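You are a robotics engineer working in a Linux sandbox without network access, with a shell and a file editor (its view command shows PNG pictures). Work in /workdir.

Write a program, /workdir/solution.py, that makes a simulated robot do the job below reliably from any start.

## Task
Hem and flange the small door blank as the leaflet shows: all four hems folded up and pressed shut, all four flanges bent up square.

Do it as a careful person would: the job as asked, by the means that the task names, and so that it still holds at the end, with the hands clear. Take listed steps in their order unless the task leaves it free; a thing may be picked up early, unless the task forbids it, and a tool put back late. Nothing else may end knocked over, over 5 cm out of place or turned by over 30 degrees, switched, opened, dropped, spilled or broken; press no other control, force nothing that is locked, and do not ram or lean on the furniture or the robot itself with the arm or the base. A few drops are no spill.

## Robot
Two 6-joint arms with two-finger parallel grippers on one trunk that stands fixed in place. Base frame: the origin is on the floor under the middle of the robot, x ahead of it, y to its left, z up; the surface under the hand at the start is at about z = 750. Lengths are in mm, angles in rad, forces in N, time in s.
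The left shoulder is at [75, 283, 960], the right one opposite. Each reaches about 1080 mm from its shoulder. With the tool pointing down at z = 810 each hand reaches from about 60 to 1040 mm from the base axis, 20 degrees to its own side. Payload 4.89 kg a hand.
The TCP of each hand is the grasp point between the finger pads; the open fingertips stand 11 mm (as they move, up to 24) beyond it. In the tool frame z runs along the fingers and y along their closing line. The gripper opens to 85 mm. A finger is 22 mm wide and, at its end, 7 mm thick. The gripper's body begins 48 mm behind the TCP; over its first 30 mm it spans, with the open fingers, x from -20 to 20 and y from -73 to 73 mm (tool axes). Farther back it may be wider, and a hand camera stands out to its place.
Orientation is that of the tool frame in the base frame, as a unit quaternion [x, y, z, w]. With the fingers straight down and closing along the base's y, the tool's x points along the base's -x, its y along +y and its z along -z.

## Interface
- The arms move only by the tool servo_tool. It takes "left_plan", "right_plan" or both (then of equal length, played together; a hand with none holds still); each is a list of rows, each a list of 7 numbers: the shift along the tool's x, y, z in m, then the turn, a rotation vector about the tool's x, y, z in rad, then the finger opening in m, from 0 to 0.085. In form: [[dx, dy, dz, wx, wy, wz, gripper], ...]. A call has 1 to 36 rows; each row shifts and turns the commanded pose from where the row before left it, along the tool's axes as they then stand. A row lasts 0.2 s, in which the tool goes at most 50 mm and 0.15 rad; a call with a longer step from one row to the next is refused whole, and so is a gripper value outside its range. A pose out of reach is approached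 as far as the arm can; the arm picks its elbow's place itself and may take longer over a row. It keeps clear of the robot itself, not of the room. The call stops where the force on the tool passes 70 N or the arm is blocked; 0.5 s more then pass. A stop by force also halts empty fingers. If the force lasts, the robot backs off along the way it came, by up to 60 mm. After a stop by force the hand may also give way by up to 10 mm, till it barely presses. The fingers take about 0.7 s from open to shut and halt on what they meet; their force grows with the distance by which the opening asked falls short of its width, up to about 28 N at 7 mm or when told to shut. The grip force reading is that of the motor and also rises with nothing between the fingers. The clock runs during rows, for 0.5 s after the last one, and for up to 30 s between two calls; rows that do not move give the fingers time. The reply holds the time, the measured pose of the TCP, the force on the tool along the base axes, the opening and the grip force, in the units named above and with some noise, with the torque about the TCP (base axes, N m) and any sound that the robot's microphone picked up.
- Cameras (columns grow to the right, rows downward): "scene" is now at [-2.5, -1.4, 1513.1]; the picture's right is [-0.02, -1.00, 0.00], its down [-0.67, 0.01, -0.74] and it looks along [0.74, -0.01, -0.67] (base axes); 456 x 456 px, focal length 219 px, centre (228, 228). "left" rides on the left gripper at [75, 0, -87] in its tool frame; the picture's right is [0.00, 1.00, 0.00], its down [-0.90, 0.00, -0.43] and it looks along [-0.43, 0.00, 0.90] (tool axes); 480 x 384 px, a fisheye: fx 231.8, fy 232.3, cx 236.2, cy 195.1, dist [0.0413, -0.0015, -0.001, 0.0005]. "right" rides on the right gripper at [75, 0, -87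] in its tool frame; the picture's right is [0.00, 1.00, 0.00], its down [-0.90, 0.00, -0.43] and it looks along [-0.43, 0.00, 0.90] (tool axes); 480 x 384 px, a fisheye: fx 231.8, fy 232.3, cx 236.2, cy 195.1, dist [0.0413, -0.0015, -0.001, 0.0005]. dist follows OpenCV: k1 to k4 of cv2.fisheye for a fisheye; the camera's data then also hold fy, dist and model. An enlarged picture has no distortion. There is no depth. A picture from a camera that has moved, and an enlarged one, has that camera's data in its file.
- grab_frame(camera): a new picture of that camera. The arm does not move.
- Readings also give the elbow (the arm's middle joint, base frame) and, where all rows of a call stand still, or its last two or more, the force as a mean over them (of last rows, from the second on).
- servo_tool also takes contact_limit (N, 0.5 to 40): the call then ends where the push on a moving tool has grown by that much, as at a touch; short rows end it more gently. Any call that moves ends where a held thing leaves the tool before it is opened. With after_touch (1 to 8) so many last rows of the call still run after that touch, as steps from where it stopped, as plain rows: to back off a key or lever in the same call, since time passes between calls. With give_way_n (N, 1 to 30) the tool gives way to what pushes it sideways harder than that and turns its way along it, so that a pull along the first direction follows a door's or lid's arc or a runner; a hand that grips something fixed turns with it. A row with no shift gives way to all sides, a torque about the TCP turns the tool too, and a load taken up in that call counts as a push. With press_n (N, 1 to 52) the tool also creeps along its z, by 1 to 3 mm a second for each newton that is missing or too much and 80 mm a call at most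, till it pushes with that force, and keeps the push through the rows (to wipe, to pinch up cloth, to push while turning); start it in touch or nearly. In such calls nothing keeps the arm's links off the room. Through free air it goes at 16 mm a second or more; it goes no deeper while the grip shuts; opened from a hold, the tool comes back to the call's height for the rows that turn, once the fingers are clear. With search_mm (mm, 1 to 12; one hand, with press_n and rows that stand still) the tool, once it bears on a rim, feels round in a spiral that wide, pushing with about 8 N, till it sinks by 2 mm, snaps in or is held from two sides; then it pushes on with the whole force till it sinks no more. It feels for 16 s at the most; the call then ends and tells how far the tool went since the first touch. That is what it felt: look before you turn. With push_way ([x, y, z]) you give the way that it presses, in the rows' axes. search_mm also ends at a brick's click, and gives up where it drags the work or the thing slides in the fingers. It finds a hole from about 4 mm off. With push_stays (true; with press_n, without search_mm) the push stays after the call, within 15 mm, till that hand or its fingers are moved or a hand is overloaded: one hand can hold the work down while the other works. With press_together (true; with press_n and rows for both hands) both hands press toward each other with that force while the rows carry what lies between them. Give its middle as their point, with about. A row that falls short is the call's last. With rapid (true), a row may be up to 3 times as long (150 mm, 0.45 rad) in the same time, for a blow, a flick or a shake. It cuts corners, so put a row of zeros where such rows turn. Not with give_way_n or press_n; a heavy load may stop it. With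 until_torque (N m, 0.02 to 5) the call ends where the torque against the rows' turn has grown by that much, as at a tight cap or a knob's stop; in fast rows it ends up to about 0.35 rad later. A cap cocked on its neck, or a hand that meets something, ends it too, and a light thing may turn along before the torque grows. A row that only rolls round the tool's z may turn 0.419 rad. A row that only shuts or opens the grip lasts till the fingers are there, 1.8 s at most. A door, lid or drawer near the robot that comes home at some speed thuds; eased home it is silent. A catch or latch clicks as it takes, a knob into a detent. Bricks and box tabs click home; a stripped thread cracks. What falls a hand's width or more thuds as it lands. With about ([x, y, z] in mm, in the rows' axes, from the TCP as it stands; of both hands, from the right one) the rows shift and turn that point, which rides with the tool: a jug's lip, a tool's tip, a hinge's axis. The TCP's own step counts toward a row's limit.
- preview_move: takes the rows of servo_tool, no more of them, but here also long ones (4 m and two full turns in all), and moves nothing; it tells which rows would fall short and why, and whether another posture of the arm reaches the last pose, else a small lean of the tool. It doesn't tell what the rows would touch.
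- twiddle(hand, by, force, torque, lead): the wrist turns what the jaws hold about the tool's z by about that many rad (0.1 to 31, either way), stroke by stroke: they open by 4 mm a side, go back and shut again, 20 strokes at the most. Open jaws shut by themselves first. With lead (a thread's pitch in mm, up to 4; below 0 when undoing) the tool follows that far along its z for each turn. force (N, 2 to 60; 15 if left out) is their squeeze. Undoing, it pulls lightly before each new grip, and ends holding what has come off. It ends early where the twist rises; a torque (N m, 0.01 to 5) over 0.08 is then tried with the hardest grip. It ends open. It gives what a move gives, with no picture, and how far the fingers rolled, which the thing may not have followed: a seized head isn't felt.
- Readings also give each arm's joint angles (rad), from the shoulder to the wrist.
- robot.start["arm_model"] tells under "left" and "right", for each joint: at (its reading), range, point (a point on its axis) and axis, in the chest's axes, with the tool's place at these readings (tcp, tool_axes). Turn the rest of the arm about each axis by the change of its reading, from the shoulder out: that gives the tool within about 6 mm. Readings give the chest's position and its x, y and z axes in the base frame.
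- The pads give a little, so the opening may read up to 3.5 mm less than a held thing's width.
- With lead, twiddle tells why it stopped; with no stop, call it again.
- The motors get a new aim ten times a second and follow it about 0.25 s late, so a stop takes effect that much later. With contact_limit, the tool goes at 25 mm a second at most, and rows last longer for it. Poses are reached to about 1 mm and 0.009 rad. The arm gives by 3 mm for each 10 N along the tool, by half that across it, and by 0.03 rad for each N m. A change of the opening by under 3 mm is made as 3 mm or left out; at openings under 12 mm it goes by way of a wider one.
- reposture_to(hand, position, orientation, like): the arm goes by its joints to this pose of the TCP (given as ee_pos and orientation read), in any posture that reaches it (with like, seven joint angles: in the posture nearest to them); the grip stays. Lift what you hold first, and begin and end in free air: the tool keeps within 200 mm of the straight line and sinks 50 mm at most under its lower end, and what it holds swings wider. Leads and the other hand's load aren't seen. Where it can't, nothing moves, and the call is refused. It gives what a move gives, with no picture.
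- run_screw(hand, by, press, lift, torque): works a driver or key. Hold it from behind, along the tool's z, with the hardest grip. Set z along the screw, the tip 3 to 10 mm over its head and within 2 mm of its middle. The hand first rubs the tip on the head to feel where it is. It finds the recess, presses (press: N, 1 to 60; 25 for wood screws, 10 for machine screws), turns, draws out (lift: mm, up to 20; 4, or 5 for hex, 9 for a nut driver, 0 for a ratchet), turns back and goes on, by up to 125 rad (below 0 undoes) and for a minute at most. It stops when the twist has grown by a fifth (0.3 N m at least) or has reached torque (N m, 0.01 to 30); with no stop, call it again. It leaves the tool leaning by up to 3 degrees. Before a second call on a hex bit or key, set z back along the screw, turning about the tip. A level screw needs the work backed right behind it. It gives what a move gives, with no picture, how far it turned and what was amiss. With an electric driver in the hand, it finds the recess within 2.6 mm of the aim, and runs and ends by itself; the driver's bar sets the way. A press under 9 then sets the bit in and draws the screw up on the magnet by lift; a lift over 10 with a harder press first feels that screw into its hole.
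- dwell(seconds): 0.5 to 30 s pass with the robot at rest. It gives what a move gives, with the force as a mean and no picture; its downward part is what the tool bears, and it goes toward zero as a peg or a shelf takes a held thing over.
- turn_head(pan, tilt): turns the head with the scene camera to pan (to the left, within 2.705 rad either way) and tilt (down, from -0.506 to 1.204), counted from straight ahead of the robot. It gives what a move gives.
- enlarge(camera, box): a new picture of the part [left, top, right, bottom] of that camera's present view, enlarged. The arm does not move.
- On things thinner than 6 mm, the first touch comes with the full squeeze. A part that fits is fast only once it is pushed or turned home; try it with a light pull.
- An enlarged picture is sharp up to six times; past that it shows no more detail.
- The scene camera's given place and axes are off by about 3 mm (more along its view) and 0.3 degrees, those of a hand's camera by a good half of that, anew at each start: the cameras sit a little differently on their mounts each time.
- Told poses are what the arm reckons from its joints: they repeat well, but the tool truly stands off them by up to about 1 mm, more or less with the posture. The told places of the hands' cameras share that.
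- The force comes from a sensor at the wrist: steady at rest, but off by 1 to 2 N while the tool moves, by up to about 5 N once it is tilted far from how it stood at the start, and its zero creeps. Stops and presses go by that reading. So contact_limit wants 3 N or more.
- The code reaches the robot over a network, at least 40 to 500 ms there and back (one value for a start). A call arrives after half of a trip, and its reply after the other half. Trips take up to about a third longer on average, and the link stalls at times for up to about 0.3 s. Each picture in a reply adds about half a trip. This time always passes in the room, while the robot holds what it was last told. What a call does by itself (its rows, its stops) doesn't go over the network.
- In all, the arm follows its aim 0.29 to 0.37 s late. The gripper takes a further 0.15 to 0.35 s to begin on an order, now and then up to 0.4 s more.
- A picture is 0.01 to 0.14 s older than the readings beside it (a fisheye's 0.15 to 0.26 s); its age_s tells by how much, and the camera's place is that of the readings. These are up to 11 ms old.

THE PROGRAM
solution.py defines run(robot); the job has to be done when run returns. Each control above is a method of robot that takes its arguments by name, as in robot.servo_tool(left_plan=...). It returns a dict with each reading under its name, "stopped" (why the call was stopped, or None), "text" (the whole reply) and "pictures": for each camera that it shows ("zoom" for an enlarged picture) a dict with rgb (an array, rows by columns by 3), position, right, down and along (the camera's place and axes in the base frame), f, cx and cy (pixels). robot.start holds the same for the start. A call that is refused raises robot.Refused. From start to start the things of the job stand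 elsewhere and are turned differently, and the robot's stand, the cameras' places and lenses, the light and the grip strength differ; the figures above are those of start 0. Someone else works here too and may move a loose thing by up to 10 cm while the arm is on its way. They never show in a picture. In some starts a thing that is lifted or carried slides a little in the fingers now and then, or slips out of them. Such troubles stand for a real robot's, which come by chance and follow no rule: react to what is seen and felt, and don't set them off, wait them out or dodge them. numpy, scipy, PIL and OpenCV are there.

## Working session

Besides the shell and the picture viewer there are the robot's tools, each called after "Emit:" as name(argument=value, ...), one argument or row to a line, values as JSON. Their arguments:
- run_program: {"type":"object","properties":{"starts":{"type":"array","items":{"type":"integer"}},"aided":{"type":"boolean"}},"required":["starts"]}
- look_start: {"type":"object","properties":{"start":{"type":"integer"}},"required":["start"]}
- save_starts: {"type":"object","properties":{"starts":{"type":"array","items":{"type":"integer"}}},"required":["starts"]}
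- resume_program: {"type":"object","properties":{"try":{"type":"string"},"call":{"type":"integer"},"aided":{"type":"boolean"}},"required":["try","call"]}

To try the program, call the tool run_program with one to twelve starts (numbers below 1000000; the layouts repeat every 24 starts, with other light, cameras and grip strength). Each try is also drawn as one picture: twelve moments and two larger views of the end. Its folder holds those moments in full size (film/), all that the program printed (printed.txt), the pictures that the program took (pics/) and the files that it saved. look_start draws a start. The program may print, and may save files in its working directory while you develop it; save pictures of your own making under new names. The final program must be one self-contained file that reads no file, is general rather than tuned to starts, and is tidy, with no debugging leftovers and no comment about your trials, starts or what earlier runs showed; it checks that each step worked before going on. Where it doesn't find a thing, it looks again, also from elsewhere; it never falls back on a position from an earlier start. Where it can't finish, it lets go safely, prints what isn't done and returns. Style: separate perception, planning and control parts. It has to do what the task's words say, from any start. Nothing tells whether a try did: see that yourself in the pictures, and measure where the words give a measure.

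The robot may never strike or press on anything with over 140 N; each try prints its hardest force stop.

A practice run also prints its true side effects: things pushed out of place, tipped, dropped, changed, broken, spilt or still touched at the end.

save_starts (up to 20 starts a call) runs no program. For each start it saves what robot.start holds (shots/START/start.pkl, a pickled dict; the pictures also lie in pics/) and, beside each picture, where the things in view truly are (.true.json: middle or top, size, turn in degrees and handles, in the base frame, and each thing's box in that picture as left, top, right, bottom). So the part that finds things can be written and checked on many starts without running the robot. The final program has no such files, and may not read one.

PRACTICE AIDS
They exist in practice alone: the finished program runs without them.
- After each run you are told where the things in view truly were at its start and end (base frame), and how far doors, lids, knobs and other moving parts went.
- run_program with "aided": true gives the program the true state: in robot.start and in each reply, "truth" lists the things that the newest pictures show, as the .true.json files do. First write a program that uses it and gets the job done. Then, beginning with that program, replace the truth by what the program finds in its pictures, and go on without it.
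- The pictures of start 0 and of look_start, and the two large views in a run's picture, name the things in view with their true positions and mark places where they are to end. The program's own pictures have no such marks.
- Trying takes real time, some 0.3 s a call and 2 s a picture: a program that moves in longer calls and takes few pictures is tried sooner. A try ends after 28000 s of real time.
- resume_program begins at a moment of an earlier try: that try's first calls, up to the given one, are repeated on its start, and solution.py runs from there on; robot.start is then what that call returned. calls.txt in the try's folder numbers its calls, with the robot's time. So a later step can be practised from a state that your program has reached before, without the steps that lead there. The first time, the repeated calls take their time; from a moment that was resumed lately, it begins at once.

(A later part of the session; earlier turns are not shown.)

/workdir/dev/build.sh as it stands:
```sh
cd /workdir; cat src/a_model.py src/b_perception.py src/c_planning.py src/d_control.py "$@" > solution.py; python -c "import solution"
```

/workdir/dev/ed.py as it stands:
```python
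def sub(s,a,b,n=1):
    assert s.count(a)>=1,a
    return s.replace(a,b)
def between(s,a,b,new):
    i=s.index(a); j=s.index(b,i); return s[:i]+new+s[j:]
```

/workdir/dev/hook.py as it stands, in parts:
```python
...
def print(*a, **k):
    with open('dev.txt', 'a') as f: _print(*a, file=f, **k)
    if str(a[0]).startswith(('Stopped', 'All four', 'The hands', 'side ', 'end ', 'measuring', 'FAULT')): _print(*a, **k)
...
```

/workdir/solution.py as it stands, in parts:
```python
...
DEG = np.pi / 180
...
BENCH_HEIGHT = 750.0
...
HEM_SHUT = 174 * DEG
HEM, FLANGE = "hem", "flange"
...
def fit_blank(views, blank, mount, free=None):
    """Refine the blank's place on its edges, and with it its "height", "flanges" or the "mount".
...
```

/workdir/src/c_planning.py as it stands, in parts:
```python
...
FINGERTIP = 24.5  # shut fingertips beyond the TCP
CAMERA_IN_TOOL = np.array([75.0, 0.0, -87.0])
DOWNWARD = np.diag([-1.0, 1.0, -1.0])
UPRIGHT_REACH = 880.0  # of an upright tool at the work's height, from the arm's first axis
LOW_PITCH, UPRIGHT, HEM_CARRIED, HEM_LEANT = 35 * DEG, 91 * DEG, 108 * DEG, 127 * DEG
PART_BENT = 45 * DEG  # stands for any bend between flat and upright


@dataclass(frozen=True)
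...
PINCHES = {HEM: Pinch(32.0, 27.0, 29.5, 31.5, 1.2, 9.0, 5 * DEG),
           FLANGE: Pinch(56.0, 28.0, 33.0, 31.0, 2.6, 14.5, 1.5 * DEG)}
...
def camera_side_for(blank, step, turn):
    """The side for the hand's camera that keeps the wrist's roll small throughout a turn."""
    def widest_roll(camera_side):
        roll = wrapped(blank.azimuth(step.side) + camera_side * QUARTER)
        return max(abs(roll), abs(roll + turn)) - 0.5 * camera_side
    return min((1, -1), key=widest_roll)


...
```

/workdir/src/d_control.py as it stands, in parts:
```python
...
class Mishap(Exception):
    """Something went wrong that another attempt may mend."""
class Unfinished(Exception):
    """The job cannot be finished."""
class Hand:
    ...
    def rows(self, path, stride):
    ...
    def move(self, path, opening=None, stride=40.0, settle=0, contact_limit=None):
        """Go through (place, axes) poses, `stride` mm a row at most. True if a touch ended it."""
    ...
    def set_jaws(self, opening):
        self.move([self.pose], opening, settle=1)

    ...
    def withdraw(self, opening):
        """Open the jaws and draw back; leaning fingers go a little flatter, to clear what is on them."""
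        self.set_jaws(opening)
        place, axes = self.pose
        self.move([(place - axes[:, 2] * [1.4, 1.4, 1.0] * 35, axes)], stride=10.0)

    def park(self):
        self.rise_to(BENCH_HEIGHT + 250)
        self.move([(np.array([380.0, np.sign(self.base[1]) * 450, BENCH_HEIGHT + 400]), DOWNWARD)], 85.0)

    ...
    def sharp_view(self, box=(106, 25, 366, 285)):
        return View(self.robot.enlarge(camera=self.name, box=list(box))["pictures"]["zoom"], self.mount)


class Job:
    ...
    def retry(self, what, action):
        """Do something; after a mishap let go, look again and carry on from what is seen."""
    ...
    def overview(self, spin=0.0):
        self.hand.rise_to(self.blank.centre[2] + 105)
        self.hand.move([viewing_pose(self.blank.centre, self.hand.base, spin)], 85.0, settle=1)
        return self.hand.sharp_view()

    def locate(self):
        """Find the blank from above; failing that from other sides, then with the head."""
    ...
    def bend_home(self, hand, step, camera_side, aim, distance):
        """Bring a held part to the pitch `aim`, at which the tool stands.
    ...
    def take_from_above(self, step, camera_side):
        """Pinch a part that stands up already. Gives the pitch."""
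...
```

```bash
cd /workdir && cat src/d_control.py
```

```text
# --------------------------------------------------------------------------------------
# Control
# --------------------------------------------------------------------------------------

class Mishap(Exception):
    """Something went wrong that another attempt may mend."""


class Unfinished(Exception):
    """The job cannot be finished."""


class Hand:
    """One arm with its gripper and camera."""

    def __init__(self, robot, name):
        self.robot, self.name = robot, name
        self.reading = robot.start
        self.opening = min(robot.start[f"{name}_width"], 85.0)
        self.base = np.add(robot.start["chest position"], robot.start["arm_model"][name]["point"][0])
        self.mount = np.zeros(6)

    @property
    def pose(self):
        return (np.array(self.reading[f"{self.name}_ee_pos"]),
                Rotation.from_quat(self.reading[f"{self.name}_orientation"]).as_matrix())

    @property
    def width(self):
        return self.reading[f"{self.name}_width"]

    @property
    def upward_force(self):
        return self.reading[f"{self.name}_contact_force"][2]

    def rows(self, path, stride):
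        rows, (place, axes) = [], self.pose
        for goal, goal_axes in path:
            shift, turn = goal - place, Rotation.from_matrix(axes.T @ goal_axes).as_rotvec()
            count = int(max(np.linalg.norm(shift) / stride, np.linalg.norm(turn) / 0.13)) + 1
            for _ in range(count):
                row = [*axes.T @ shift / count / 1000, *turn / count, self.opening / 1000]
                rows.append([float(value) for value in row])
                axes = axes @ rotation(turn, 1 / count)
            place = goal
        return rows

    def move(self, path, opening=None, stride=40.0, settle=0, contact_limit=None):
        """Go through (place, axes) poses, `stride` mm a row at most. True if a touch ended it."""
        self.opening = self.opening if opening is None else opening
        rows = self.rows(list(path) + [path[-1]] * settle, stride)
        options = {} if contact_limit is None else {"contact_limit": contact_limit}
        for first in range(0, len(rows), 36):
            self.reading = self.robot.servo_tool(
                **{f"{self.name}_plan": rows[first:first + 36]}, **options)
            if self.reading["stopped"] and contact_limit is not None:
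                return True
            if self.reading["stopped"]:
                raise Mishap(f"the {self.name} arm was stopped: {self.reading['stopped']}")
        if "out of reach" in self.reading["text"] and np.linalg.norm(self.pose[0] - path[-1][0]) > 3:
            raise Mishap(f"the {self.name} arm fell short")
        return False

    def set_jaws(self, opening):
        self.move([self.pose], opening, settle=1)

    def rise_to(self, height):
        """Up, and a little toward the shoulder, since the reach is shorter higher up."""
        place, axes = self.pose
        if place[2] < height - 2:
            slant = (self.base - place) * [1, 1, 0] / level_distance(self.base, place)
            self.move([(place + (UP + 0.4 * slant) * (height - place[2]), axes)])

    def withdraw(self, opening):
        """Open the jaws and draw back; leaning fingers go a little flatter, to clear what is on them."""
        self.set_jaws(opening)
        place, axes = self.pose
        self.move([(place - axes[:, 2] * [1.4, 1.4, 1.0] * 35, axes)], stride=10.0)

    def park(self):
        self.rise_to(BENCH_HEIGHT + 250)
        self.move([(np.array([380.0, np.sign(self.base[1]) * 450, BENCH_HEIGHT + 400]), DOWNWARD)], 85.0)

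    def wide_view(self):
        return View(self.robot.grab_frame(camera=self.name)["pictures"][self.name], self.mount)

    def sharp_view(self, box=(106, 25, 366, 285)):
        return View(self.robot.enlarge(camera=self.name, box=list(box))["pictures"]["zoom"], self.mount)


class Job:
    """The folds one after the other, each checked by sight and touch before the next."""

    ATTEMPTS = 5
    SEEN, GLIMPSED = 0.6, 0.45  # shares of a thing's edges: enough to act on, or to look closer

    def __init__(self, robot):
        self.robot = robot
        self.left, self.right = Hand(robot, "left"), Hand(robot, "right")
        self.hand = self.left
        self.blank = Blank(np.array([WORK_DISTANCE, 0.0, BENCH_HEIGHT + CHANNEL_HEIGHT + 1]), 0.0)
        self.channel = None
        self.steps, self.done = [], []

    def run(self):
        self.left.park()
        self.right.park()
        self.survey(90 * DEG)
        left, right = (level_distance(self.blank.centre, hand.base) for hand in (self.left, self.right))
        if left > max(UPRIGHT_REACH - 35, right + 10):
            self.hand = self.right
        first_seen = self.blank
        self.retry("measuring the blank", self.calibrate)
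        self.channel = Channel(self.blank.centre, self.blank.yaw)
        if level_distance(first_seen.centre, self.blank.centre) > 20:
            self.locate_channel(first_seen.yaw - self.blank.yaw)
        self.steps = plan_steps(self.blank, -2 if self.hand is self.left else 2)
        for step, following in zip(self.steps, self.steps[1:] + [None]):
            self.retry(step, lambda: self.fold(step, following))
            self.done.append(step)
        self.inspect()

    def inspect(self):
        """Measure the flanges from three sides, and true up any that is not square."""
        for attempts_left in (2, 1, 0):
            views = [self.overview(spin * DEG) for spin in (60, -60, 0)]
            seen, _, share = fit_blank(views, self.blank, self.hand.mount, "flanges")
            self.debug_inspect(seen, share)
            askew = [step for step in self.steps
                     if step.part == FLANGE and abs(seen.flange[step.side] - UPRIGHT) > 3.5 * DEG]
            if not askew:
                return
            for step in askew * bool(attempts_left):
                self.retry(step, lambda: self.true_up(step))
        self.done = [step for step in self.done if step not in askew]
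        raise Unfinished("not every flange is square")

    def true_up(self, step):
        camera_side = camera_side_for(self.blank, step, 0.0)
        self.take_from_above(step, camera_side)
        self.bend_home(self.hand, step, camera_side, UPRIGHT, PINCHES[FLANGE].seated_distance)
        self.hand.withdraw(8.0)
        self.locate()

    def retry(self, what, action):
        """Do something; after a mishap let go, look again and carry on from what is seen."""
        for attempt in range(self.ATTEMPTS):
            try:
                if attempt:
                    self.get_clear()
                    self.locate()
                return action()
            except Mishap as mishap:
                print(f"{what}: {mishap}")
        raise Unfinished(f"{what} failed {self.ATTEMPTS} times")

    def get_clear(self):
        """Let go and lift the hands off the work; the idle one goes aside."""
        for hand in (self.left, self.right):
            if hand.pose[0][2] < self.blank.centre[2] + 70:
                hand.withdraw(max(hand.opening, hand.width + 8))
            hand.rise_to(self.blank.centre[2] + 105)
        if self.hand is self.right:
            self.left.park()

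    # Looking

    def survey(self, yaw_range):
        """Search the bench with the head's camera, turning the head if need be."""
        guess, sightings = self.blank, []
        for bearing in (None, 0.0, 0.5, -0.5):
            if bearing is not None:
                self.robot.turn_head(pan=bearing, tilt=0.75)
                guess = replace(guess, centre=direction(bearing) * WORK_DISTANCE + UP * guess.centre[2])
            whole = View(self.robot.grab_frame(camera="scene")["pictures"]["scene"])
            middle = np.clip(whole.project(guess.centre), 95, whole.image.shape[0] - 95)
            box = [int(value) for value in (*middle - 95, *middle + 95)]
            view = View(self.robot.enlarge(camera="scene", box=box)["pictures"]["zoom"])
            sightings.append(detect_blank(view, guess, np.zeros(6), 240, yaw_range, cell=2.0, count=8))
            if sightings[-1][1] >= self.SEEN:
                break
        blank, share = max(sightings, key=lambda sighting: sighting[1])
        if share < self.GLIMPSED:
            raise Unfinished("the blank is not to be seen")
        self.blank = blank

    def overview(self, spin=0.0):
        self.hand.rise_to(self.blank.centre[2] + 105)
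        self.hand.move([viewing_pose(self.blank.centre, self.hand.base, spin)], 85.0, settle=1)
        return self.hand.sharp_view()

    def locate(self):
        """Find the blank from above; failing that from other sides, then with the head."""
        expected = self.blank
        for look, spin in enumerate(np.array([0, 40, -40, 0, 40, -40]) * DEG):
            if look == 3:
                self.hand.park()
                self.survey(40 * DEG)
            blank, share = detect_blank(self.overview(spin), self.blank, self.hand.mount, 110, 36 * DEG,
                                        free=None if self.channel else "height")
            if share >= self.SEEN:
                well_framed = level_distance(blank.centre, self.blank.centre) < 30
                self.blank = blank
                if well_framed:
                    break
        else:
            raise Unfinished("the blank is not to be seen")
        if self.channel and level_distance(expected.centre, self.blank.centre) > 11:
            self.locate_channel(self.blank.yaw - expected.yaw)

    def locate_channel(self, turn):
        """Look under a blank that has moved and turned: the channel may have gone with it."""
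        self.hand.park()
        for distance in (205.0, 245.0):
            place, axes = side_viewing_pose(self.blank, self.channel, distance)
            self.left.move([(place + UP * 110, axes), (place, axes)], 0.0, settle=1)
            view = self.left.wide_view()
            self.get_clear()
            channel, share = detect_channel(view, self.blank, (self.channel.yaw, self.channel.yaw + turn))
            self.debug_channel(channel, share)
            if share >= self.SEEN:
                self.channel = channel
                return
        raise Unfinished("the channel is not to be seen")

    def confirm(self, hand):
        """A last glance before touching: the blank must still lie where it was seen."""
        view = hand.wide_view()
        near, _, near_share = fit_blank([view], self.blank, hand.mount, "height")
        best, best_share = detect_blank(view, self.blank, hand.mount, 110, 15 * DEG, free="height")
        self.debug_confirm(view, near, near_share, best, best_share)
        if best_share < near_share + 0.1:
            best = near
        if level_distance(best.centre, self.blank.centre) > (8 if hand is self.hand else 12):
            raise Mishap("the blank has been moved")

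    def calibrate(self):
        """Feel the blank's height, and find the camera's true mount from three sides."""
        hand = self.hand
        self.locate()
        on_sheet = self.blank.centre + UP * FINGERTIP
        hand.move([(on_sheet + UP * 50, DOWNWARD)], 0.0, settle=1)
        self.confirm(hand)
        hand.move([(on_sheet + UP * 10, DOWNWARD)], stride=15.0, settle=1)
        if not hand.move([(on_sheet - UP * 10, DOWNWARD)], stride=1.5, contact_limit=4):
            raise Mishap("the fingers did not meet the blank")
        height = hand.pose[0][2] - FINGERTIP
        self.blank = replace(self.blank, centre=np.append(self.blank.centre[:2], height))
        views = [self.overview(spin * DEG) for spin in (60, -60, 0)]
        blank, mount, share = fit_blank(views, self.blank, np.zeros(6), "mount")
        if share < self.SEEN or np.linalg.norm(mount[:3]) > 10:
            raise Mishap("the pictures of the blank disagree")
        self.blank, hand.mount = blank, mount

    # Folding

    def fold(self, step, following):
        """Carry out a step, from however far an earlier attempt at it got."""
        if self.blank.bends(step.part)[step.side] < UPRIGHT:
            self.present(step)
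        goal = place_after_turn(self.blank, self.channel, step, following, self.hand.base)
        wanted = HEM_LEANT if step.part == HEM else UPRIGHT
        bend = self.blank.bends(step.part)[step.side]
        if bend < wanted or not self.lies_at(goal):
            self.bend_and_turn(step, goal)
            self.locate()
            if not self.lies_at(goal):
                raise Mishap("the blank slid in the fingers")
        if step.part == HEM:
            self.press(step.side)

    def lies_at(self, goal):
        return (level_distance(self.blank.centre, goal.centre) < 10
                and abs(self.blank.yaw - goal.yaw) < 8 * DEG)

    def present(self, step):
        """Have the part overhang the channel within reach, sliding the blank if need be."""
        base = self.raiser(step).base
        for _ in range(self.ATTEMPTS):
            blank, goal = self.blank, place_for_pinch(self.blank, self.channel, step, base)
            if (overhang(blank, self.channel, step) > 1 and level_distance(blank.centre, goal.centre) < 24
                    and level_distance(blank.hinge(step.side, step.part), base) < UPRIGHT_REACH + 8):
                return
            self.slide(goal)
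            self.locate()
        raise Unfinished("the blank does not slide on the channel")

    def slide(self, goal):
        hand = self.hand
        start, end = self.blank.centre + UP * FINGERTIP, goal.centre + UP * FINGERTIP
        hand.move([(start + UP * 50, DOWNWARD)], 0.0, settle=1)
        self.confirm(hand)
        hand.move([(start + UP * 4, DOWNWARD)], stride=12.0)
        path = [start, start - UP * 3.5, start - UP * 3.5, end - UP * 3.5, end - UP * 3.5, end + UP * 10]
        hand.move([(place, DOWNWARD) for place in path], stride=5.0)
        self.blank = replace(self.blank, centre=goal.centre)

    def raiser(self, step):
        """A part at the left is out of the right arm's way, so the left arm raises it."""
        return self.left if faces_left(self.blank, step.side) else self.hand

    def bend_and_turn(self, step, goal):
        camera_side = camera_side_for(self.blank, step, goal.yaw - self.blank.yaw)
        raiser = self.raiser(step)
        if self.blank.bends(step.part)[step.side] >= UPRIGHT:
            pitch = self.take_from_above(step, camera_side)
        elif raiser is self.hand:
            pitch = self.raise_part(raiser, step, camera_side)
        else:
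            self.hand.park()
            self.raise_part(raiser, step, camera_side)
            self.get_clear()
            self.locate()
            pitch = self.take_from_above(step, camera_side)
        self.turn(step, goal, camera_side, pitch)
        self.hand.withdraw(8.0)

    def pinch(self, hand, step):
        """Shut the jaws, or check shut ones: the part must be between the pads."""
        if hand.opening > 0:
            hand.set_jaws(0.0)
        if not PINCHES[step.part].holds(hand.width):
            raise Mishap(f"the {step.part} is not held: the jaws read {hand.width:.1f} mm")

    def bend_home(self, hand, step, camera_side, aim, distance):
        """Bring a held part to the pitch `aim`, at which the tool stands.

        A stiff part pries the jaws apart and trails the tool. Easing off lets them shut
        again; what lag is left after that is made up by going on in small steps.
        """
        pinch, pitch = PINCHES[step.part], aim

        def swing_to(end):
            hand.move(swinging_path(self.blank, step, camera_side, pitch, end, distance), settle=2)
            self.pinch(hand, step)
            return end

        self.pinch(hand, step)
        if pinch.lag(hand.width) > 5 * DEG:
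            pitch = swing_to(aim - pinch.lag(hand.width) - 3 * DEG)
            pitch = swing_to(aim)
        for _ in range(8):
            short = aim - pitch + pinch.lag(hand.width)
            if short < pinch.tolerance:
                break
            pitch = swing_to(pitch + min(short - DEG, 3 * DEG))
        if pitch != aim:
            swing_to(aim)

    def raise_part(self, hand, step, camera_side):
        """Pinch an overhanging part and swing it upright. Ends holding it; gives the pitch."""
        blank, pinch = self.blank, PINCHES[step.part]
        bends = blank.bends(step.part)
        hand.move([pinch_pose(blank, step, camera_side, 70 * DEG, distance) for distance in (130, 90)],
                  pinch.opening, settle=1)
        self.confirm(hand)
        hand.move([pinch_pose(blank, step, camera_side, pitch, pinch.low_distance + back)
                   for pitch, back in ((50 * DEG, 55), (LOW_PITCH, 45), (LOW_PITCH, 30), (LOW_PITCH, 15),
                                       (LOW_PITCH, 5), (LOW_PITCH, 0))], settle=1)
        bends[step.side] = PART_BENT
        self.pinch(hand, step)
        hand.move(raising_path(blank, step, camera_side), settle=1)
        self.bend_home(hand, step, camera_side, UPRIGHT, pinch.raised_distance)
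        bends[step.side] = UPRIGHT
        hand.set_jaws(10.0)
        hand.move([pinch_pose(blank, step, camera_side, UPRIGHT, pinch.seated_distance)], settle=1)
        self.pinch(hand, step)
        return UPRIGHT

    def take_from_above(self, step, camera_side):
        """Pinch a part that stands up already. Gives the pitch."""
        hand, distance = self.hand, PINCHES[step.part].seated_distance
        pitch = 100 * DEG if step.part == HEM else UPRIGHT
        hand.move([pinch_pose(self.blank, step, camera_side, pitch, distance + 48)], 24.0, settle=1)
        self.confirm(hand)
        hand.move([pinch_pose(self.blank, step, camera_side, pitch, distance)], stride=12.0, settle=1)
        self.blank.bends(step.part)[step.side] = pitch
        self.pinch(hand, step)
        return pitch

    def turn(self, step, goal, camera_side, pitch):
        hand, start = self.hand, self.blank
        try:
            hand.move(turning_path(start, goal, self.channel, step, camera_side, pitch), settle=1)
        finally:
            place, axes = hand.pose
            azimuth = np.arctan2(axes[1, 0], axes[0, 0]) + camera_side * QUARTER
            midway = (start.yaw + goal.yaw) / 2
            held = replace(start, yaw=midway + wrapped(azimuth - step.side * QUARTER - midway))
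            hinge = place + axes[:, 2] * PINCHES[step.part].seated_distance
            shift = (hinge - held.hinge(step.side, step.part)) * [1, 1, 0]
            self.blank = replace(held, centre=held.centre + shift)
        self.pinch(hand, step)
        if step.part == HEM:
            self.bend_home(hand, step, camera_side, HEM_LEANT, PINCHES[HEM].seated_distance)
            self.blank.hem[step.side] = HEM_LEANT

    def press(self, side):
        """Press a leaning hem shut. It is, if the tips got down while they covered its edge."""
        hand, blank = self.hand, self.blank
        hand.move([press_pose(blank, side, 9, 45)], 0.0, settle=1)
        self.confirm(hand)
        hand.move([press_pose(blank, side, 9, 15)], stride=15.0, settle=1)
        hand.move([press_pose(blank, side, 9, 6), press_pose(blank, side, 10, 2),
                   press_pose(blank, side, 10, -9)], stride=1.5, settle=2)
        tips = hand.pose[0] - UP * FINGERTIP
        gap = tips[2] - blank.centre[2]
        self.debug_press(gap)
        hand.move([press_pose(blank, side, 10, 30)], stride=10.0)
        if gap > 8:
            blank.hem[side] = HEM_CARRIED
        self.locate()
        inward = (self.blank.hinge(side, HEM) - tips) @ direction(self.blank.azimuth(side))
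        if gap > 2.2 or not 4 < inward < 18:
            raise Mishap(f"the hem is not shut: the tips got to {gap:.1f} mm, {inward:.0f} mm in")
        self.blank.hem[side] = HEM_SHUT


def run(robot):
    job = Job(robot)
    try:
        job.run()
    except (Mishap, Unfinished, robot.Refused) as reason:
        left_over = [str(step) for step in job.steps if step not in job.done] or ["all folds"]
        print(f"Stopped: {reason}. Not done: {', '.join(left_over)}.")
    else:
        print("All four hems are shut and all four flanges are square.")
    try:
        job.get_clear()
        job.hand.park()
    except (Mishap, robot.Refused) as reason:
        print(f"The hands could not be parked: {reason}.")
```

```bash
cd /workdir && cp -r src dev/src_before_polish && cat dev/hook.py dev/ed.py && ls dev runs
```

```text
# ---- dev logging
np.set_printoptions(precision=1, suppress=True, linewidth=200)
import pickle
_print = print
def print(*a, **k):
    with open('dev.txt', 'a') as f: _print(*a, file=f, **k)
    if str(a[0]).startswith(('Stopped', 'All four', 'The hands', 'side ', 'end ', 'measuring', 'FAULT')): _print(*a, **k)
NAMES = ['hinge', 'left', 'lock', 'right']
LOG = []
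def _short(n): return n.replace(' of the small door blank', '').replace(' side', '').replace(' end', '')
class _Spy:
    def __init__(s, robot): s._r = robot; s.T = {}; s.n = 0; s.np = 0; s.last = robot.start
    def __getattr__(s, k):
        v = getattr(s._r, k)
        if k in ('start', 'Refused') or not callable(v): return v
        def f(**kw):
            r = v(**kw); s.n += 1; s.last = r if 'clock' in r else s.last
            if k in ('grab_frame', 'enlarge'): s.np += 1; s.T = {_short(t['name']): t for t in r.get('truth', [])}
            extra = [l for l in r['text'].split('\n') if not l.startswith(('clock', 'left_', 'right_', 'chest', 'head', 'left joints', 'right joints', 'stops so far'))]
            if k == 'servo_tool' and (extra or r['stopped']) and 'contact_limit' not in kw: print('   NOTE', s.n, r['stopped'], [e[:160] for e in extra])
            return r
        return f
def _truepose(T):
    pts = []; loc = []
    for k, n in enumerate(NAMES):
        if n + ' flange' in T: pts.append(T[n + ' flange']['pivot'][:2]); loc.append(direction(k * QUARTER)[:2] * PANEL_HALF[k])
        if n + ' hem' in T and n + ' flange' in T and abs(T[n + ' flange']['now']) < 3: pts.append(T[n + ' hem']['pivot'][:2]); loc.append(direction(k * QUARTER)[:2] * (PANEL_HALF[k] + 28))
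    if len(pts) < 3: return None
    pts = np.array(pts) @ [1, 1j]; loc = np.array(loc) @ [1, 1j]
    rot = np.sum((pts - pts.mean()) * np.conj(loc - loc.mean())); rot /= abs(rot); c = pts.mean() - rot * loc.mean()
    return np.array([c.real, c.imag]), np.angle(rot)
def _err(job, b):
    t = _truepose(job.robot.T)
    return 'err %s %.1f' % (b.centre[:2] - t[0], wrapped(b.yaw - t[1]) / DEG) if t else ''
def _bends(T):
    return ' '.join('%s%d=%.1f' % (p[0], k, T[n + ' ' + p]['now']) for p in ('hem', 'flange') for k, n in enumerate(NAMES) if n + ' ' + p in T and abs(T[n + ' ' + p]['now']) > 0.3 and T[n + ' ' + p]['now'] != 174)
_share = [0]
_detect = detect_blank
def detect_blank(*a, **k):
    r = _detect(*a, **k); _share[0] = r[1]; return r
def _keep(job, kind, **k):
    import copy
    b = job.blank
    LOG.append(dict(kind=kind, n=job.robot.n, np=job.robot.np, T=job.robot.T, centre=b.centre.copy(), yaw=b.yaw, hem=b.hem.copy(), flange=b.flange.copy(), mount=job.hand.mount.copy(), **k))
    pickle.dump(LOG, open('log.pkl', 'wb'))
def _after(cls, name, fn):
    orig = getattr(cls, name)
    def f(self, *a, **k):
        r = orig(self, *a, **k); fn(self, *a, **k); return r
    setattr(cls, name, f)
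def _p_loc(j, *a):
    ch = j.robot.T.get('channel offcut')
    print(' #%d t%.0f LOC' % (j.robot.n, j.robot.last['clock']), j.blank.centre, '%.1f sh%.2f' % (j.blank.yaw / DEG, _share[0]), _err(j, j.blank), _bends(j.robot.T), ('ch %s' % (np.array(ch['centre'][:2]) - j.channel.centre[:2])) if ch and j.channel else '')
    _keep(j, 'locate')
_after(Job, 'locate', _p_loc)
_after(Job, 'survey', _p_loc)
_after(Job, 'calibrate', lambda j: (print('CAL', j.hand.name, j.blank.centre, _err(j, j.blank), j.hand.mount[:3], j.hand.mount[3:] * 1000), _keep(j, 'cal')))
_pin = Job.pinch
def _pinch(j, hand, step):
    try: _pin(j, hand, step)
    finally:
        r = hand.reading; ax = hand.pose[1]
        print('  w%.1f [p%.0f g%.0f F%.0f T%.2f]' % (hand.width, np.arctan2(-ax[2, 2], ax[:, 2] @ -direction(j.blank.azimuth(step.side))) / DEG, r[hand.name + '_grip_force'], r[hand.name + '_contact_force'][2], np.array(r[hand.name + '_torque']) @ ax[:, 0]), end='')
Job.pinch = _pinch
_fold = Job.fold
def _f(j, step, following):
    print('==', step, step.side, j.hand.name); _fold(j, step, following)
Job.fold = _f
def _dc(j, view, near, ns, best, bs):
    print('   #%d CONF' % j.robot.n, (near.centre - j.blank.centre)[:2], '%.2f' % ns, (best.centre - j.blank.centre)[:2], '%.2f' % bs); _keep(j, 'confirm')
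Job.debug_confirm = _dc
def _dch(j, c, sh):
    t = j.robot.T.get('channel offcut')
    print('   CHANNEL', c.centre, '%.1f sh%.2f' % (c.yaw / DEG, sh), 'old', j.channel.centre[:2], 'true', t and (t['centre'], t['yaw'])); _keep(j, 'channel')
Job.debug_channel = _dch
Job.debug_press = lambda j, gap: print('   gap %.1f F' % gap, j.hand.reading[j.hand.name + '_contact_force'])
Job.debug_inspect = lambda j, b, sh: (print('INSPECT', b.flange / DEG, '%.2f' % sh, _err(j, b), _bends(j.robot.T)), _keep(j, 'inspect'))
_run = run
def run(robot):
    _run(_Spy(robot))
def sub(s,a,b,n=1):
    assert s.count(a)>=1,a
    return s.replace(a,b)
def between(s,a,b,new):
    i=s.index(a); j=s.index(b,i); return s[:i]+new+s[j:]
dev:
build.sh
e1.py
e10.py
e11.py
e12.py
e13.py
e2.py
e3.py
e4.py
e5.py
e6.py
e7.py
e8.py
e9.py
ed.py
fault.py
hook.py
kin.py
last.sh
lib.py
mock.py
mont.py
resume.py
sol.py
src_before_polish
t1.py
t2.py
t3.py
t4.py
t5.py
t6.py
t7.py
t8.py
t9.py
vis.py
x1.py
x2.py
x3.py
x4.py
x5.py

runs:
002_start0
003_start0
004_start3
005_start3
006_start3
007_start3
008_start3
009_start3
010_start3
011_start3
012_start0
012_start1
012_start10
012_start11
012_start2
012_start4
012_start5
012_start6
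012_start7
012_start8
012_start9
013_start3
014_start3
015_start4
015_start6
015_start8
016_start6
017_start4
017_start6
018_start0
018_start10
018_start5
018_start7
019_start10
020_start1
020_start10
020_start11
020_start2
020_start34
020_start9
021_start4
021_start6
022_start25
022_start30
023_start25
023_start30
024_start25
024_start31
025_start27
025_start29
025_start33
026_start27
026_start29
```

```bash
cd /workdir && grep -h INSPECT runs/*/dev.txt runs/*/printed.txt 2>/dev/null | sed 's/.*INSPECT/INSPECT/' | cut -c1-150; grep -ho 'CONF.*' runs/02[0-4]*/dev.txt runs/01[89]*/dev.txt | awk '{print $NF}' | sort -n | uniq -c | head -12
```

```text
INSPECT [91.8 91.  92.  92. ] 0.87 err [-1.  -0.1] -0.1 f0=90.5 f1=90.7 f2=90.6 f3=90.8
INSPECT [91.  90.5 91.8 91.9] 0.87 err [-0.8 -0.1] -0.0 f0=90.3 f1=90.3 f2=90.1 f3=90.5
INSPECT [92.3 91.7 90.4 91. ] 0.90 err [0.8 0. ] 0.1 f0=90.0 f1=90.3 f2=89.9 f3=90.0
INSPECT [90.9 90.3 87.8 90.4] 0.94 err [-0.1 -0.4] 0.0 f0=89.7 f1=89.9 f2=87.5 f3=89.3
INSPECT [91.8 91.6 91.5 91.5] 0.85 err [-0.3 -0. ] 0.2 f0=90.5 f1=90.6 f2=90.8 f3=90.5
INSPECT [91.8 92.  91.  91.4] 0.91 err [ 0.3 -0.1] 0.2 f0=90.5 f1=90.6 f2=90.8 f3=90.7
INSPECT [93.5 91.7 91.  92.5] 0.81 err [1.4 0.4] -0.2 f0=90.6 f1=90.4 f2=90.5 f3=90.6
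INSPECT [91.1 90.  89.9 90.4] 0.87 err [ 0.2 -0. ] -0.1 f0=90.5 f1=89.8 f2=89.4 f3=89.5
INSPECT [91.5 90.5 91.1 90.4] 0.86 err [ 0.3 -0.3] 0.1 f0=90.2 f1=90.0 f2=90.2 f3=90.0
INSPECT [91.5 91.8 91.8 91.2] 0.88 err [-0.1  0.8] 0.2 f0=90.4 f1=90.4 f2=90.6 f3=90.4
INSPECT [93.  91.9 92.1 93.1] 0.87 err [ 0.8 -0.5] -0.0 f0=91.7 f1=91.0 f2=91.2 f3=92.8
INSPECT [90.8 91.3 91.4 90.2] 0.83 err [ 0.3 -0.5] -0.2 f0=89.9 f1=90.3 f2=89.6 f3=89.9
INSPECT [93.4 91.5 91.3 92.5] 0.92 err [0.2 0.3] -0.2 f0=90.3 f1=90.2 f2=90.4 f3=90.3
INSPECT [83.9 91.8 90.9 91.2] 0.94 err [0.1 0.1] 0.3 f0=82.2 f1=90.9 f2=90.6 f3=91.1
INSPECT [92.4 91.1 90.9 92.4] 0.93 err [ 0.4 -0.2] 0.1 f0=90.7 f1=90.9 f2=90.6 f3=91.1
INSPECT [92.  84.6 96.7 91.4] 0.96 err [-0.1  0.9] 0.2 f0=90.2 f1=83.4 f2=96.7 f3=90.9
INSPECT [91.7 90.4 97.4 92. ] 0.91 err [-0.5  0.6] 0.2 f0=90.2 f1=90.0 f2=96.7 f3=90.9
INSPECT [91.9 91.4 97.4 90.9] 0.89 err [-0.1  0.9] 0.0 f0=90.2 f1=90.0 f2=96.7 f3=90.9
      1 0.56
      1 0.60
      1 0.61
      1 0.62
      3 0.64
      2 0.65
      3 0.66
      3 0.67
      7 0.68
      7 0.69
      8 0.70
     14 0.71
```

```bash
cd /workdir && grep -o 'CONF.*' runs/0*/dev.txt | awk '$NF<0.67' | cut -c1-120; echo; grep -o 'CONF.*' runs/02[2-4]*/dev.txt | awk '{n=split($0,a,"]"); split(a[2],b," "); if (b[1]<0.6) print}' | cut -c1-120
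```

```text
runs/015_start4/dev.txt:CONF [-0.9 -7.9] 0.43 [ -1.8 -11.3] 0.49
runs/015_start4/dev.txt:CONF [-1.  -7.8] 0.34 [-94.1 -30.7] 0.39
runs/015_start4/dev.txt:CONF [-1.  -7.7] 0.39 [-1.2 -8.1] 0.40
runs/015_start4/dev.txt:CONF [ 0.2 -9.1] 0.34 [-89.7   1.6] 0.41
runs/015_start6/dev.txt:CONF [-0.5 -1.3] 0.62 [-0.5 -1.2] 0.62
runs/015_start6/dev.txt:CONF [2.8 0.4] 0.59 [ 2.8 -0.5] 0.60
runs/015_start6/dev.txt:CONF [-0.3 -0.5] 0.61 [-0.2 -0.5] 0.62
runs/015_start8/dev.txt:CONF [ 0.1 -3. ] 0.65 [-0.  -3.1] 0.66
runs/015_start8/dev.txt:CONF [-0.1 -0.9] 0.55 [-0.2 -0.9] 0.56
runs/015_start8/dev.txt:CONF [2.4 0.2] 0.62 [2.5 0.2] 0.62
runs/015_start8/dev.txt:CONF [-0.6 -0.9] 0.60 [-0.6 -0.9] 0.60
runs/017_start4/dev.txt:CONF [-0.1 -4.8] 0.64 [-0.2 -5.2] 0.65
runs/017_start4/dev.txt:CONF [-0.3 -0.5] 0.64 [-0.3 -0.5] 0.64
runs/017_start4/dev.txt:CONF [-0.3 -1.4] 0.68 [-0.4 -1.4] 0.66
runs/018_start0/dev.txt:CONF [-0.1 -0.6] 0.59 [-0.1 -0.3] 0.60
runs/018_start10/dev.txt:CONF [ 1.4 -0.6] 0.65 [ 1.5 -0.7] 0.66
runs/018_start10/dev.txt:CONF [0.1 0.3] 0.54 [0.  0.3] 0.56
runs/018_start7/dev.txt:CONF [ 0.1 -0.7] 0.64 [ 0.1 -0.7] 0.64
runs/020_start1/dev.txt:CONF [ 1.  -0.3] 0.63 [ 1.  -0.3] 0.64
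runs/020_start1/dev.txt:CONF [ 0.3 -0.7] 0.63 [-1.2 -0.4] 0.61
runs/020_start1/dev.txt:CONF [-0.2  0. ] 0.68 [1.5 0.2] 0.65
runs/020_start1/dev.txt:CONF [ 0.8 -1.1] 0.65 [ 0.8 -0.9] 0.64
runs/020_start11/dev.txt:CONF [ 0.4 -1.1] 0.69 [ 0.2 -1.5] 0.66
runs/020_start9/dev.txt:CONF [-0.3  1.8] 0.64 [0.4 2. ] 0.66
runs/020_start9/dev.txt:CONF [-0.4  0.4] 0.66 [-0.5  0.4] 0.62
runs/020_start9/dev.txt:CONF [ 0.1 -0.3] 0.65 [ 0.1 -0.3] 0.65

runs/022_start25/dev.txt:CONF [-3.4 -3.4] 0.36 [ 22.7 -18.8] 0.67
runs/022_start30/dev.txt:CONF [-2.7 -2.2] 0.31 [-18.7  24.2] 0.81
runs/022_start30/dev.txt:CONF [ 3.3 -1.3] 0.36 [-26.3  15.3] 0.72
runs/023_start25/dev.txt:CONF [-2.8 -3.6] 0.34 [ 23.3 -18.8] 0.68
runs/023_start25/dev.txt:CONF [ 1.  -1.2] 0.38 [  1.8 -62.4] 0.86
runs/023_start30/dev.txt:CONF [-0.4 -2.9] 0.26 [-19.2  23.6] 0.81
runs/023_start30/dev.txt:CONF [ 1.4 -1.1] 0.32 [-26.2  15.3] 0.69
runs/023_start30/dev.txt:CONF [ 1.4 -2.8] 0.39 [  0.3 -31.5] 0.71
runs/024_start25/dev.txt:CONF [-2.6 -3.6] 0.37 [ 23.5 -18.7] 0.68
runs/024_start25/dev.txt:CONF [0.6 1.1] 0.40 [ -0.9 -65.5] 0.83
runs/024_start31/dev.txt:CONF [ 1.7 -3.4] 0.36 [19.  20.8] 0.72
```

```bash
cd /workdir && cat > dev/e14.py <<'EOF'
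import sys; sys.path.insert(0,'dev')
from ed import *
p='src/d_control.py'; s=open(p).read()
s=between(s,'''    @property
    def upward_force''','''    def rows(''','')
s=sub(s,"            self.debug_channel(channel, share)\n","")
s=sub(s,"        self.debug_confirm(view, near, near_share, best, best_share)\n",
'''        if max(near_share, best_share) < self.GLIMPSED:
            raise Mishap("the blank is not where it was")
''')
s=sub(s,"        self.debug_press(gap)\n","")
s=between(s,"    def inspect(self):","    def retry(self","")
s=sub(s,'''        return self.hand.sharp_view()

''','''        return self.hand.sharp_view()

    def views_from_three_sides(self):
        return [self.overview(spin * DEG) for spin in (60, -60, 0)]

''')
s=sub(s,'''        views = [self.overview(spin * DEG) for spin in (60, -60, 0)]
        blank, mount, share = fit_blank(views, self.blank, np.zeros(6), "mount")
''','''        views = self.views_from_three_sides()
        blank, mount, share = fit_blank(views, self.blank, np.zeros(6), "mount")
''')
s=sub(s,'''        self.blank.hem[side] = HEM_SHUT

''','''        self.blank.hem[side] = HEM_SHUT

    # Checking the finished work

    def inspect(self):
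        """True up any flange that is not square."""
        askew = self.retry("measuring the flanges", self.askew_flanges)
        for _ in range(2):
            if not askew:
                break
            for step in askew:
                self.retry(step, lambda: self.true_up(step))
            askew = self.retry("measuring the flanges", self.askew_flanges)
        if askew:
            self.done = [step for step in self.done if step not in askew]
            raise Unfinished("not every flange is square")

    def askew_flanges(self):
        views = self.views_from_three_sides()
        seen, _, share = fit_blank(views, self.blank, self.hand.mount, "flanges")
        if share < self.SEEN:
            raise Mishap("the pictures of the blank disagree")
        least, most = SQUARE
        return [step for step in self.steps
                if step.part == FLANGE and not least < seen.flange[step.side] < most]

    def true_up(self, step):
        camera_side = camera_side_for(self.blank, step, 0.0)
        self.take_from_above(step, camera_side)
        self.bend_home(self.hand, step, camera_side, UPRIGHT, PINCHES[FLANGE].seated_distance)
        self.hand.withdraw(RELEASED)
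        self.locate()

''')
s=sub(s,"self.hand.withdraw(8.0)","self.hand.withdraw(RELEASED)")
s=sub(s,"min(robot.start[f\"{name}_width\"], 85.0)","min(robot.start[f\"{name}_width\"], WIDE_OPEN)")
s=sub(s,'''        self.move([(np.array([380.0, np.sign(self.base[1]) * 450, BENCH_HEIGHT + 400]), DOWNWARD)], 85.0)''',
'''        aside = np.array([380.0, np.sign(self.base[1]) * 450, BENCH_HEIGHT + 400])
        self.move([(aside, DOWNWARD)], WIDE_OPEN)''')
s=sub(s,"self.hand.base, spin)], 85.0, settle=1)","self.hand.base, spin)], WIDE_OPEN, settle=1)")
s=sub(s,"], 0.0, settle=1)","], SHUT, settle=1)")
s=sub(s,'''        if hand.opening > 0:
            hand.set_jaws(0.0)''','''        if hand.opening > SHUT:
            hand.set_jaws(SHUT)''')
s=sub(s,"self.blank.centre[2] + 105","self.blank.centre[2] + CLEAR_HEIGHT")
s=sub(s,'''    def get_clear(self):''','''    def put_hands_away(self):
        try:
            self.get_clear()
            self.hand.park()
        except (Mishap, self.robot.Refused) as reason:
            print(f"The hands could not be parked: {reason}.")

    def get_clear(self):''')
i=s.index("    try:\n        job.get_clear()")
s=s[:i]+"    finally:\n        job.put_hands_away()\n"
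open(p,'w').write(s)

p='src/c_planning.py'; s=open(p).read()
s=sub(s,'''CAMERA_IN_TOOL = np.array([75.0, 0.0, -87.0])
''','''SHUT, RELEASED, WIDE_OPEN = 0.0, 8.0, 85.0  # openings of the jaws
CLEAR_HEIGHT = 105.0  # of the TCP over the panel, to pass over all folds
CAMERA_IN_TOOL = np.array([75.0, 0.0, -87.0])
''')
s=sub(s,'''PART_BENT = 45 * DEG  # stands for any bend between flat and upright
''','''PART_BENT = 45 * DEG  # stands for any bend between flat and upright
SQUARE = (87.5 * DEG, 95 * DEG)  # as seen: the shut hem makes a flange's top seem further in
''')
open(p,'w').write(s)
EOF
python dev/e14.py && sh dev/build.sh && python -m pyflakes solution.py; awk 'length>100{print FILENAME":"FNR": "length}' solution.py; grep -n debug solution.py; tail -20 solution.py
```

```text
solution.py:98: 101
solution.py:208: 102
solution.py:211: 103
solution.py:296: 103
solution.py:321: 101
solution.py:418: 106
solution.py:535: 101
solution.py:571: 101
solution.py:586: 105
solution.py:600: 104
solution.py:621: 104
solution.py:671: 104
solution.py:676: 103
solution.py:699: 104
solution.py:719: 106
solution.py:781: 106
solution.py:782: 101
solution.py:794: 105
solution.py:854: 103
solution.py:858: 105
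solution.py:876: 102

    def true_up(self, step):
        camera_side = camera_side_for(self.blank, step, 0.0)
        self.take_from_above(step, camera_side)
        self.bend_home(self.hand, step, camera_side, UPRIGHT, PINCHES[FLANGE].seated_distance)
        self.hand.withdraw(RELEASED)
        self.locate()


def run(robot):
    job = Job(robot)
    try:
        job.run()
    except (Mishap, Unfinished, robot.Refused) as reason:
        left_over = [str(step) for step in job.steps if step not in job.done] or ["all folds"]
        print(f"Stopped: {reason}. Not done: {', '.join(left_over)}.")
    else:
        print("All four hems are shut and all four flanges are square.")
    finally:
        job.put_hands_away()
python3.13: No module named pyflakes
```

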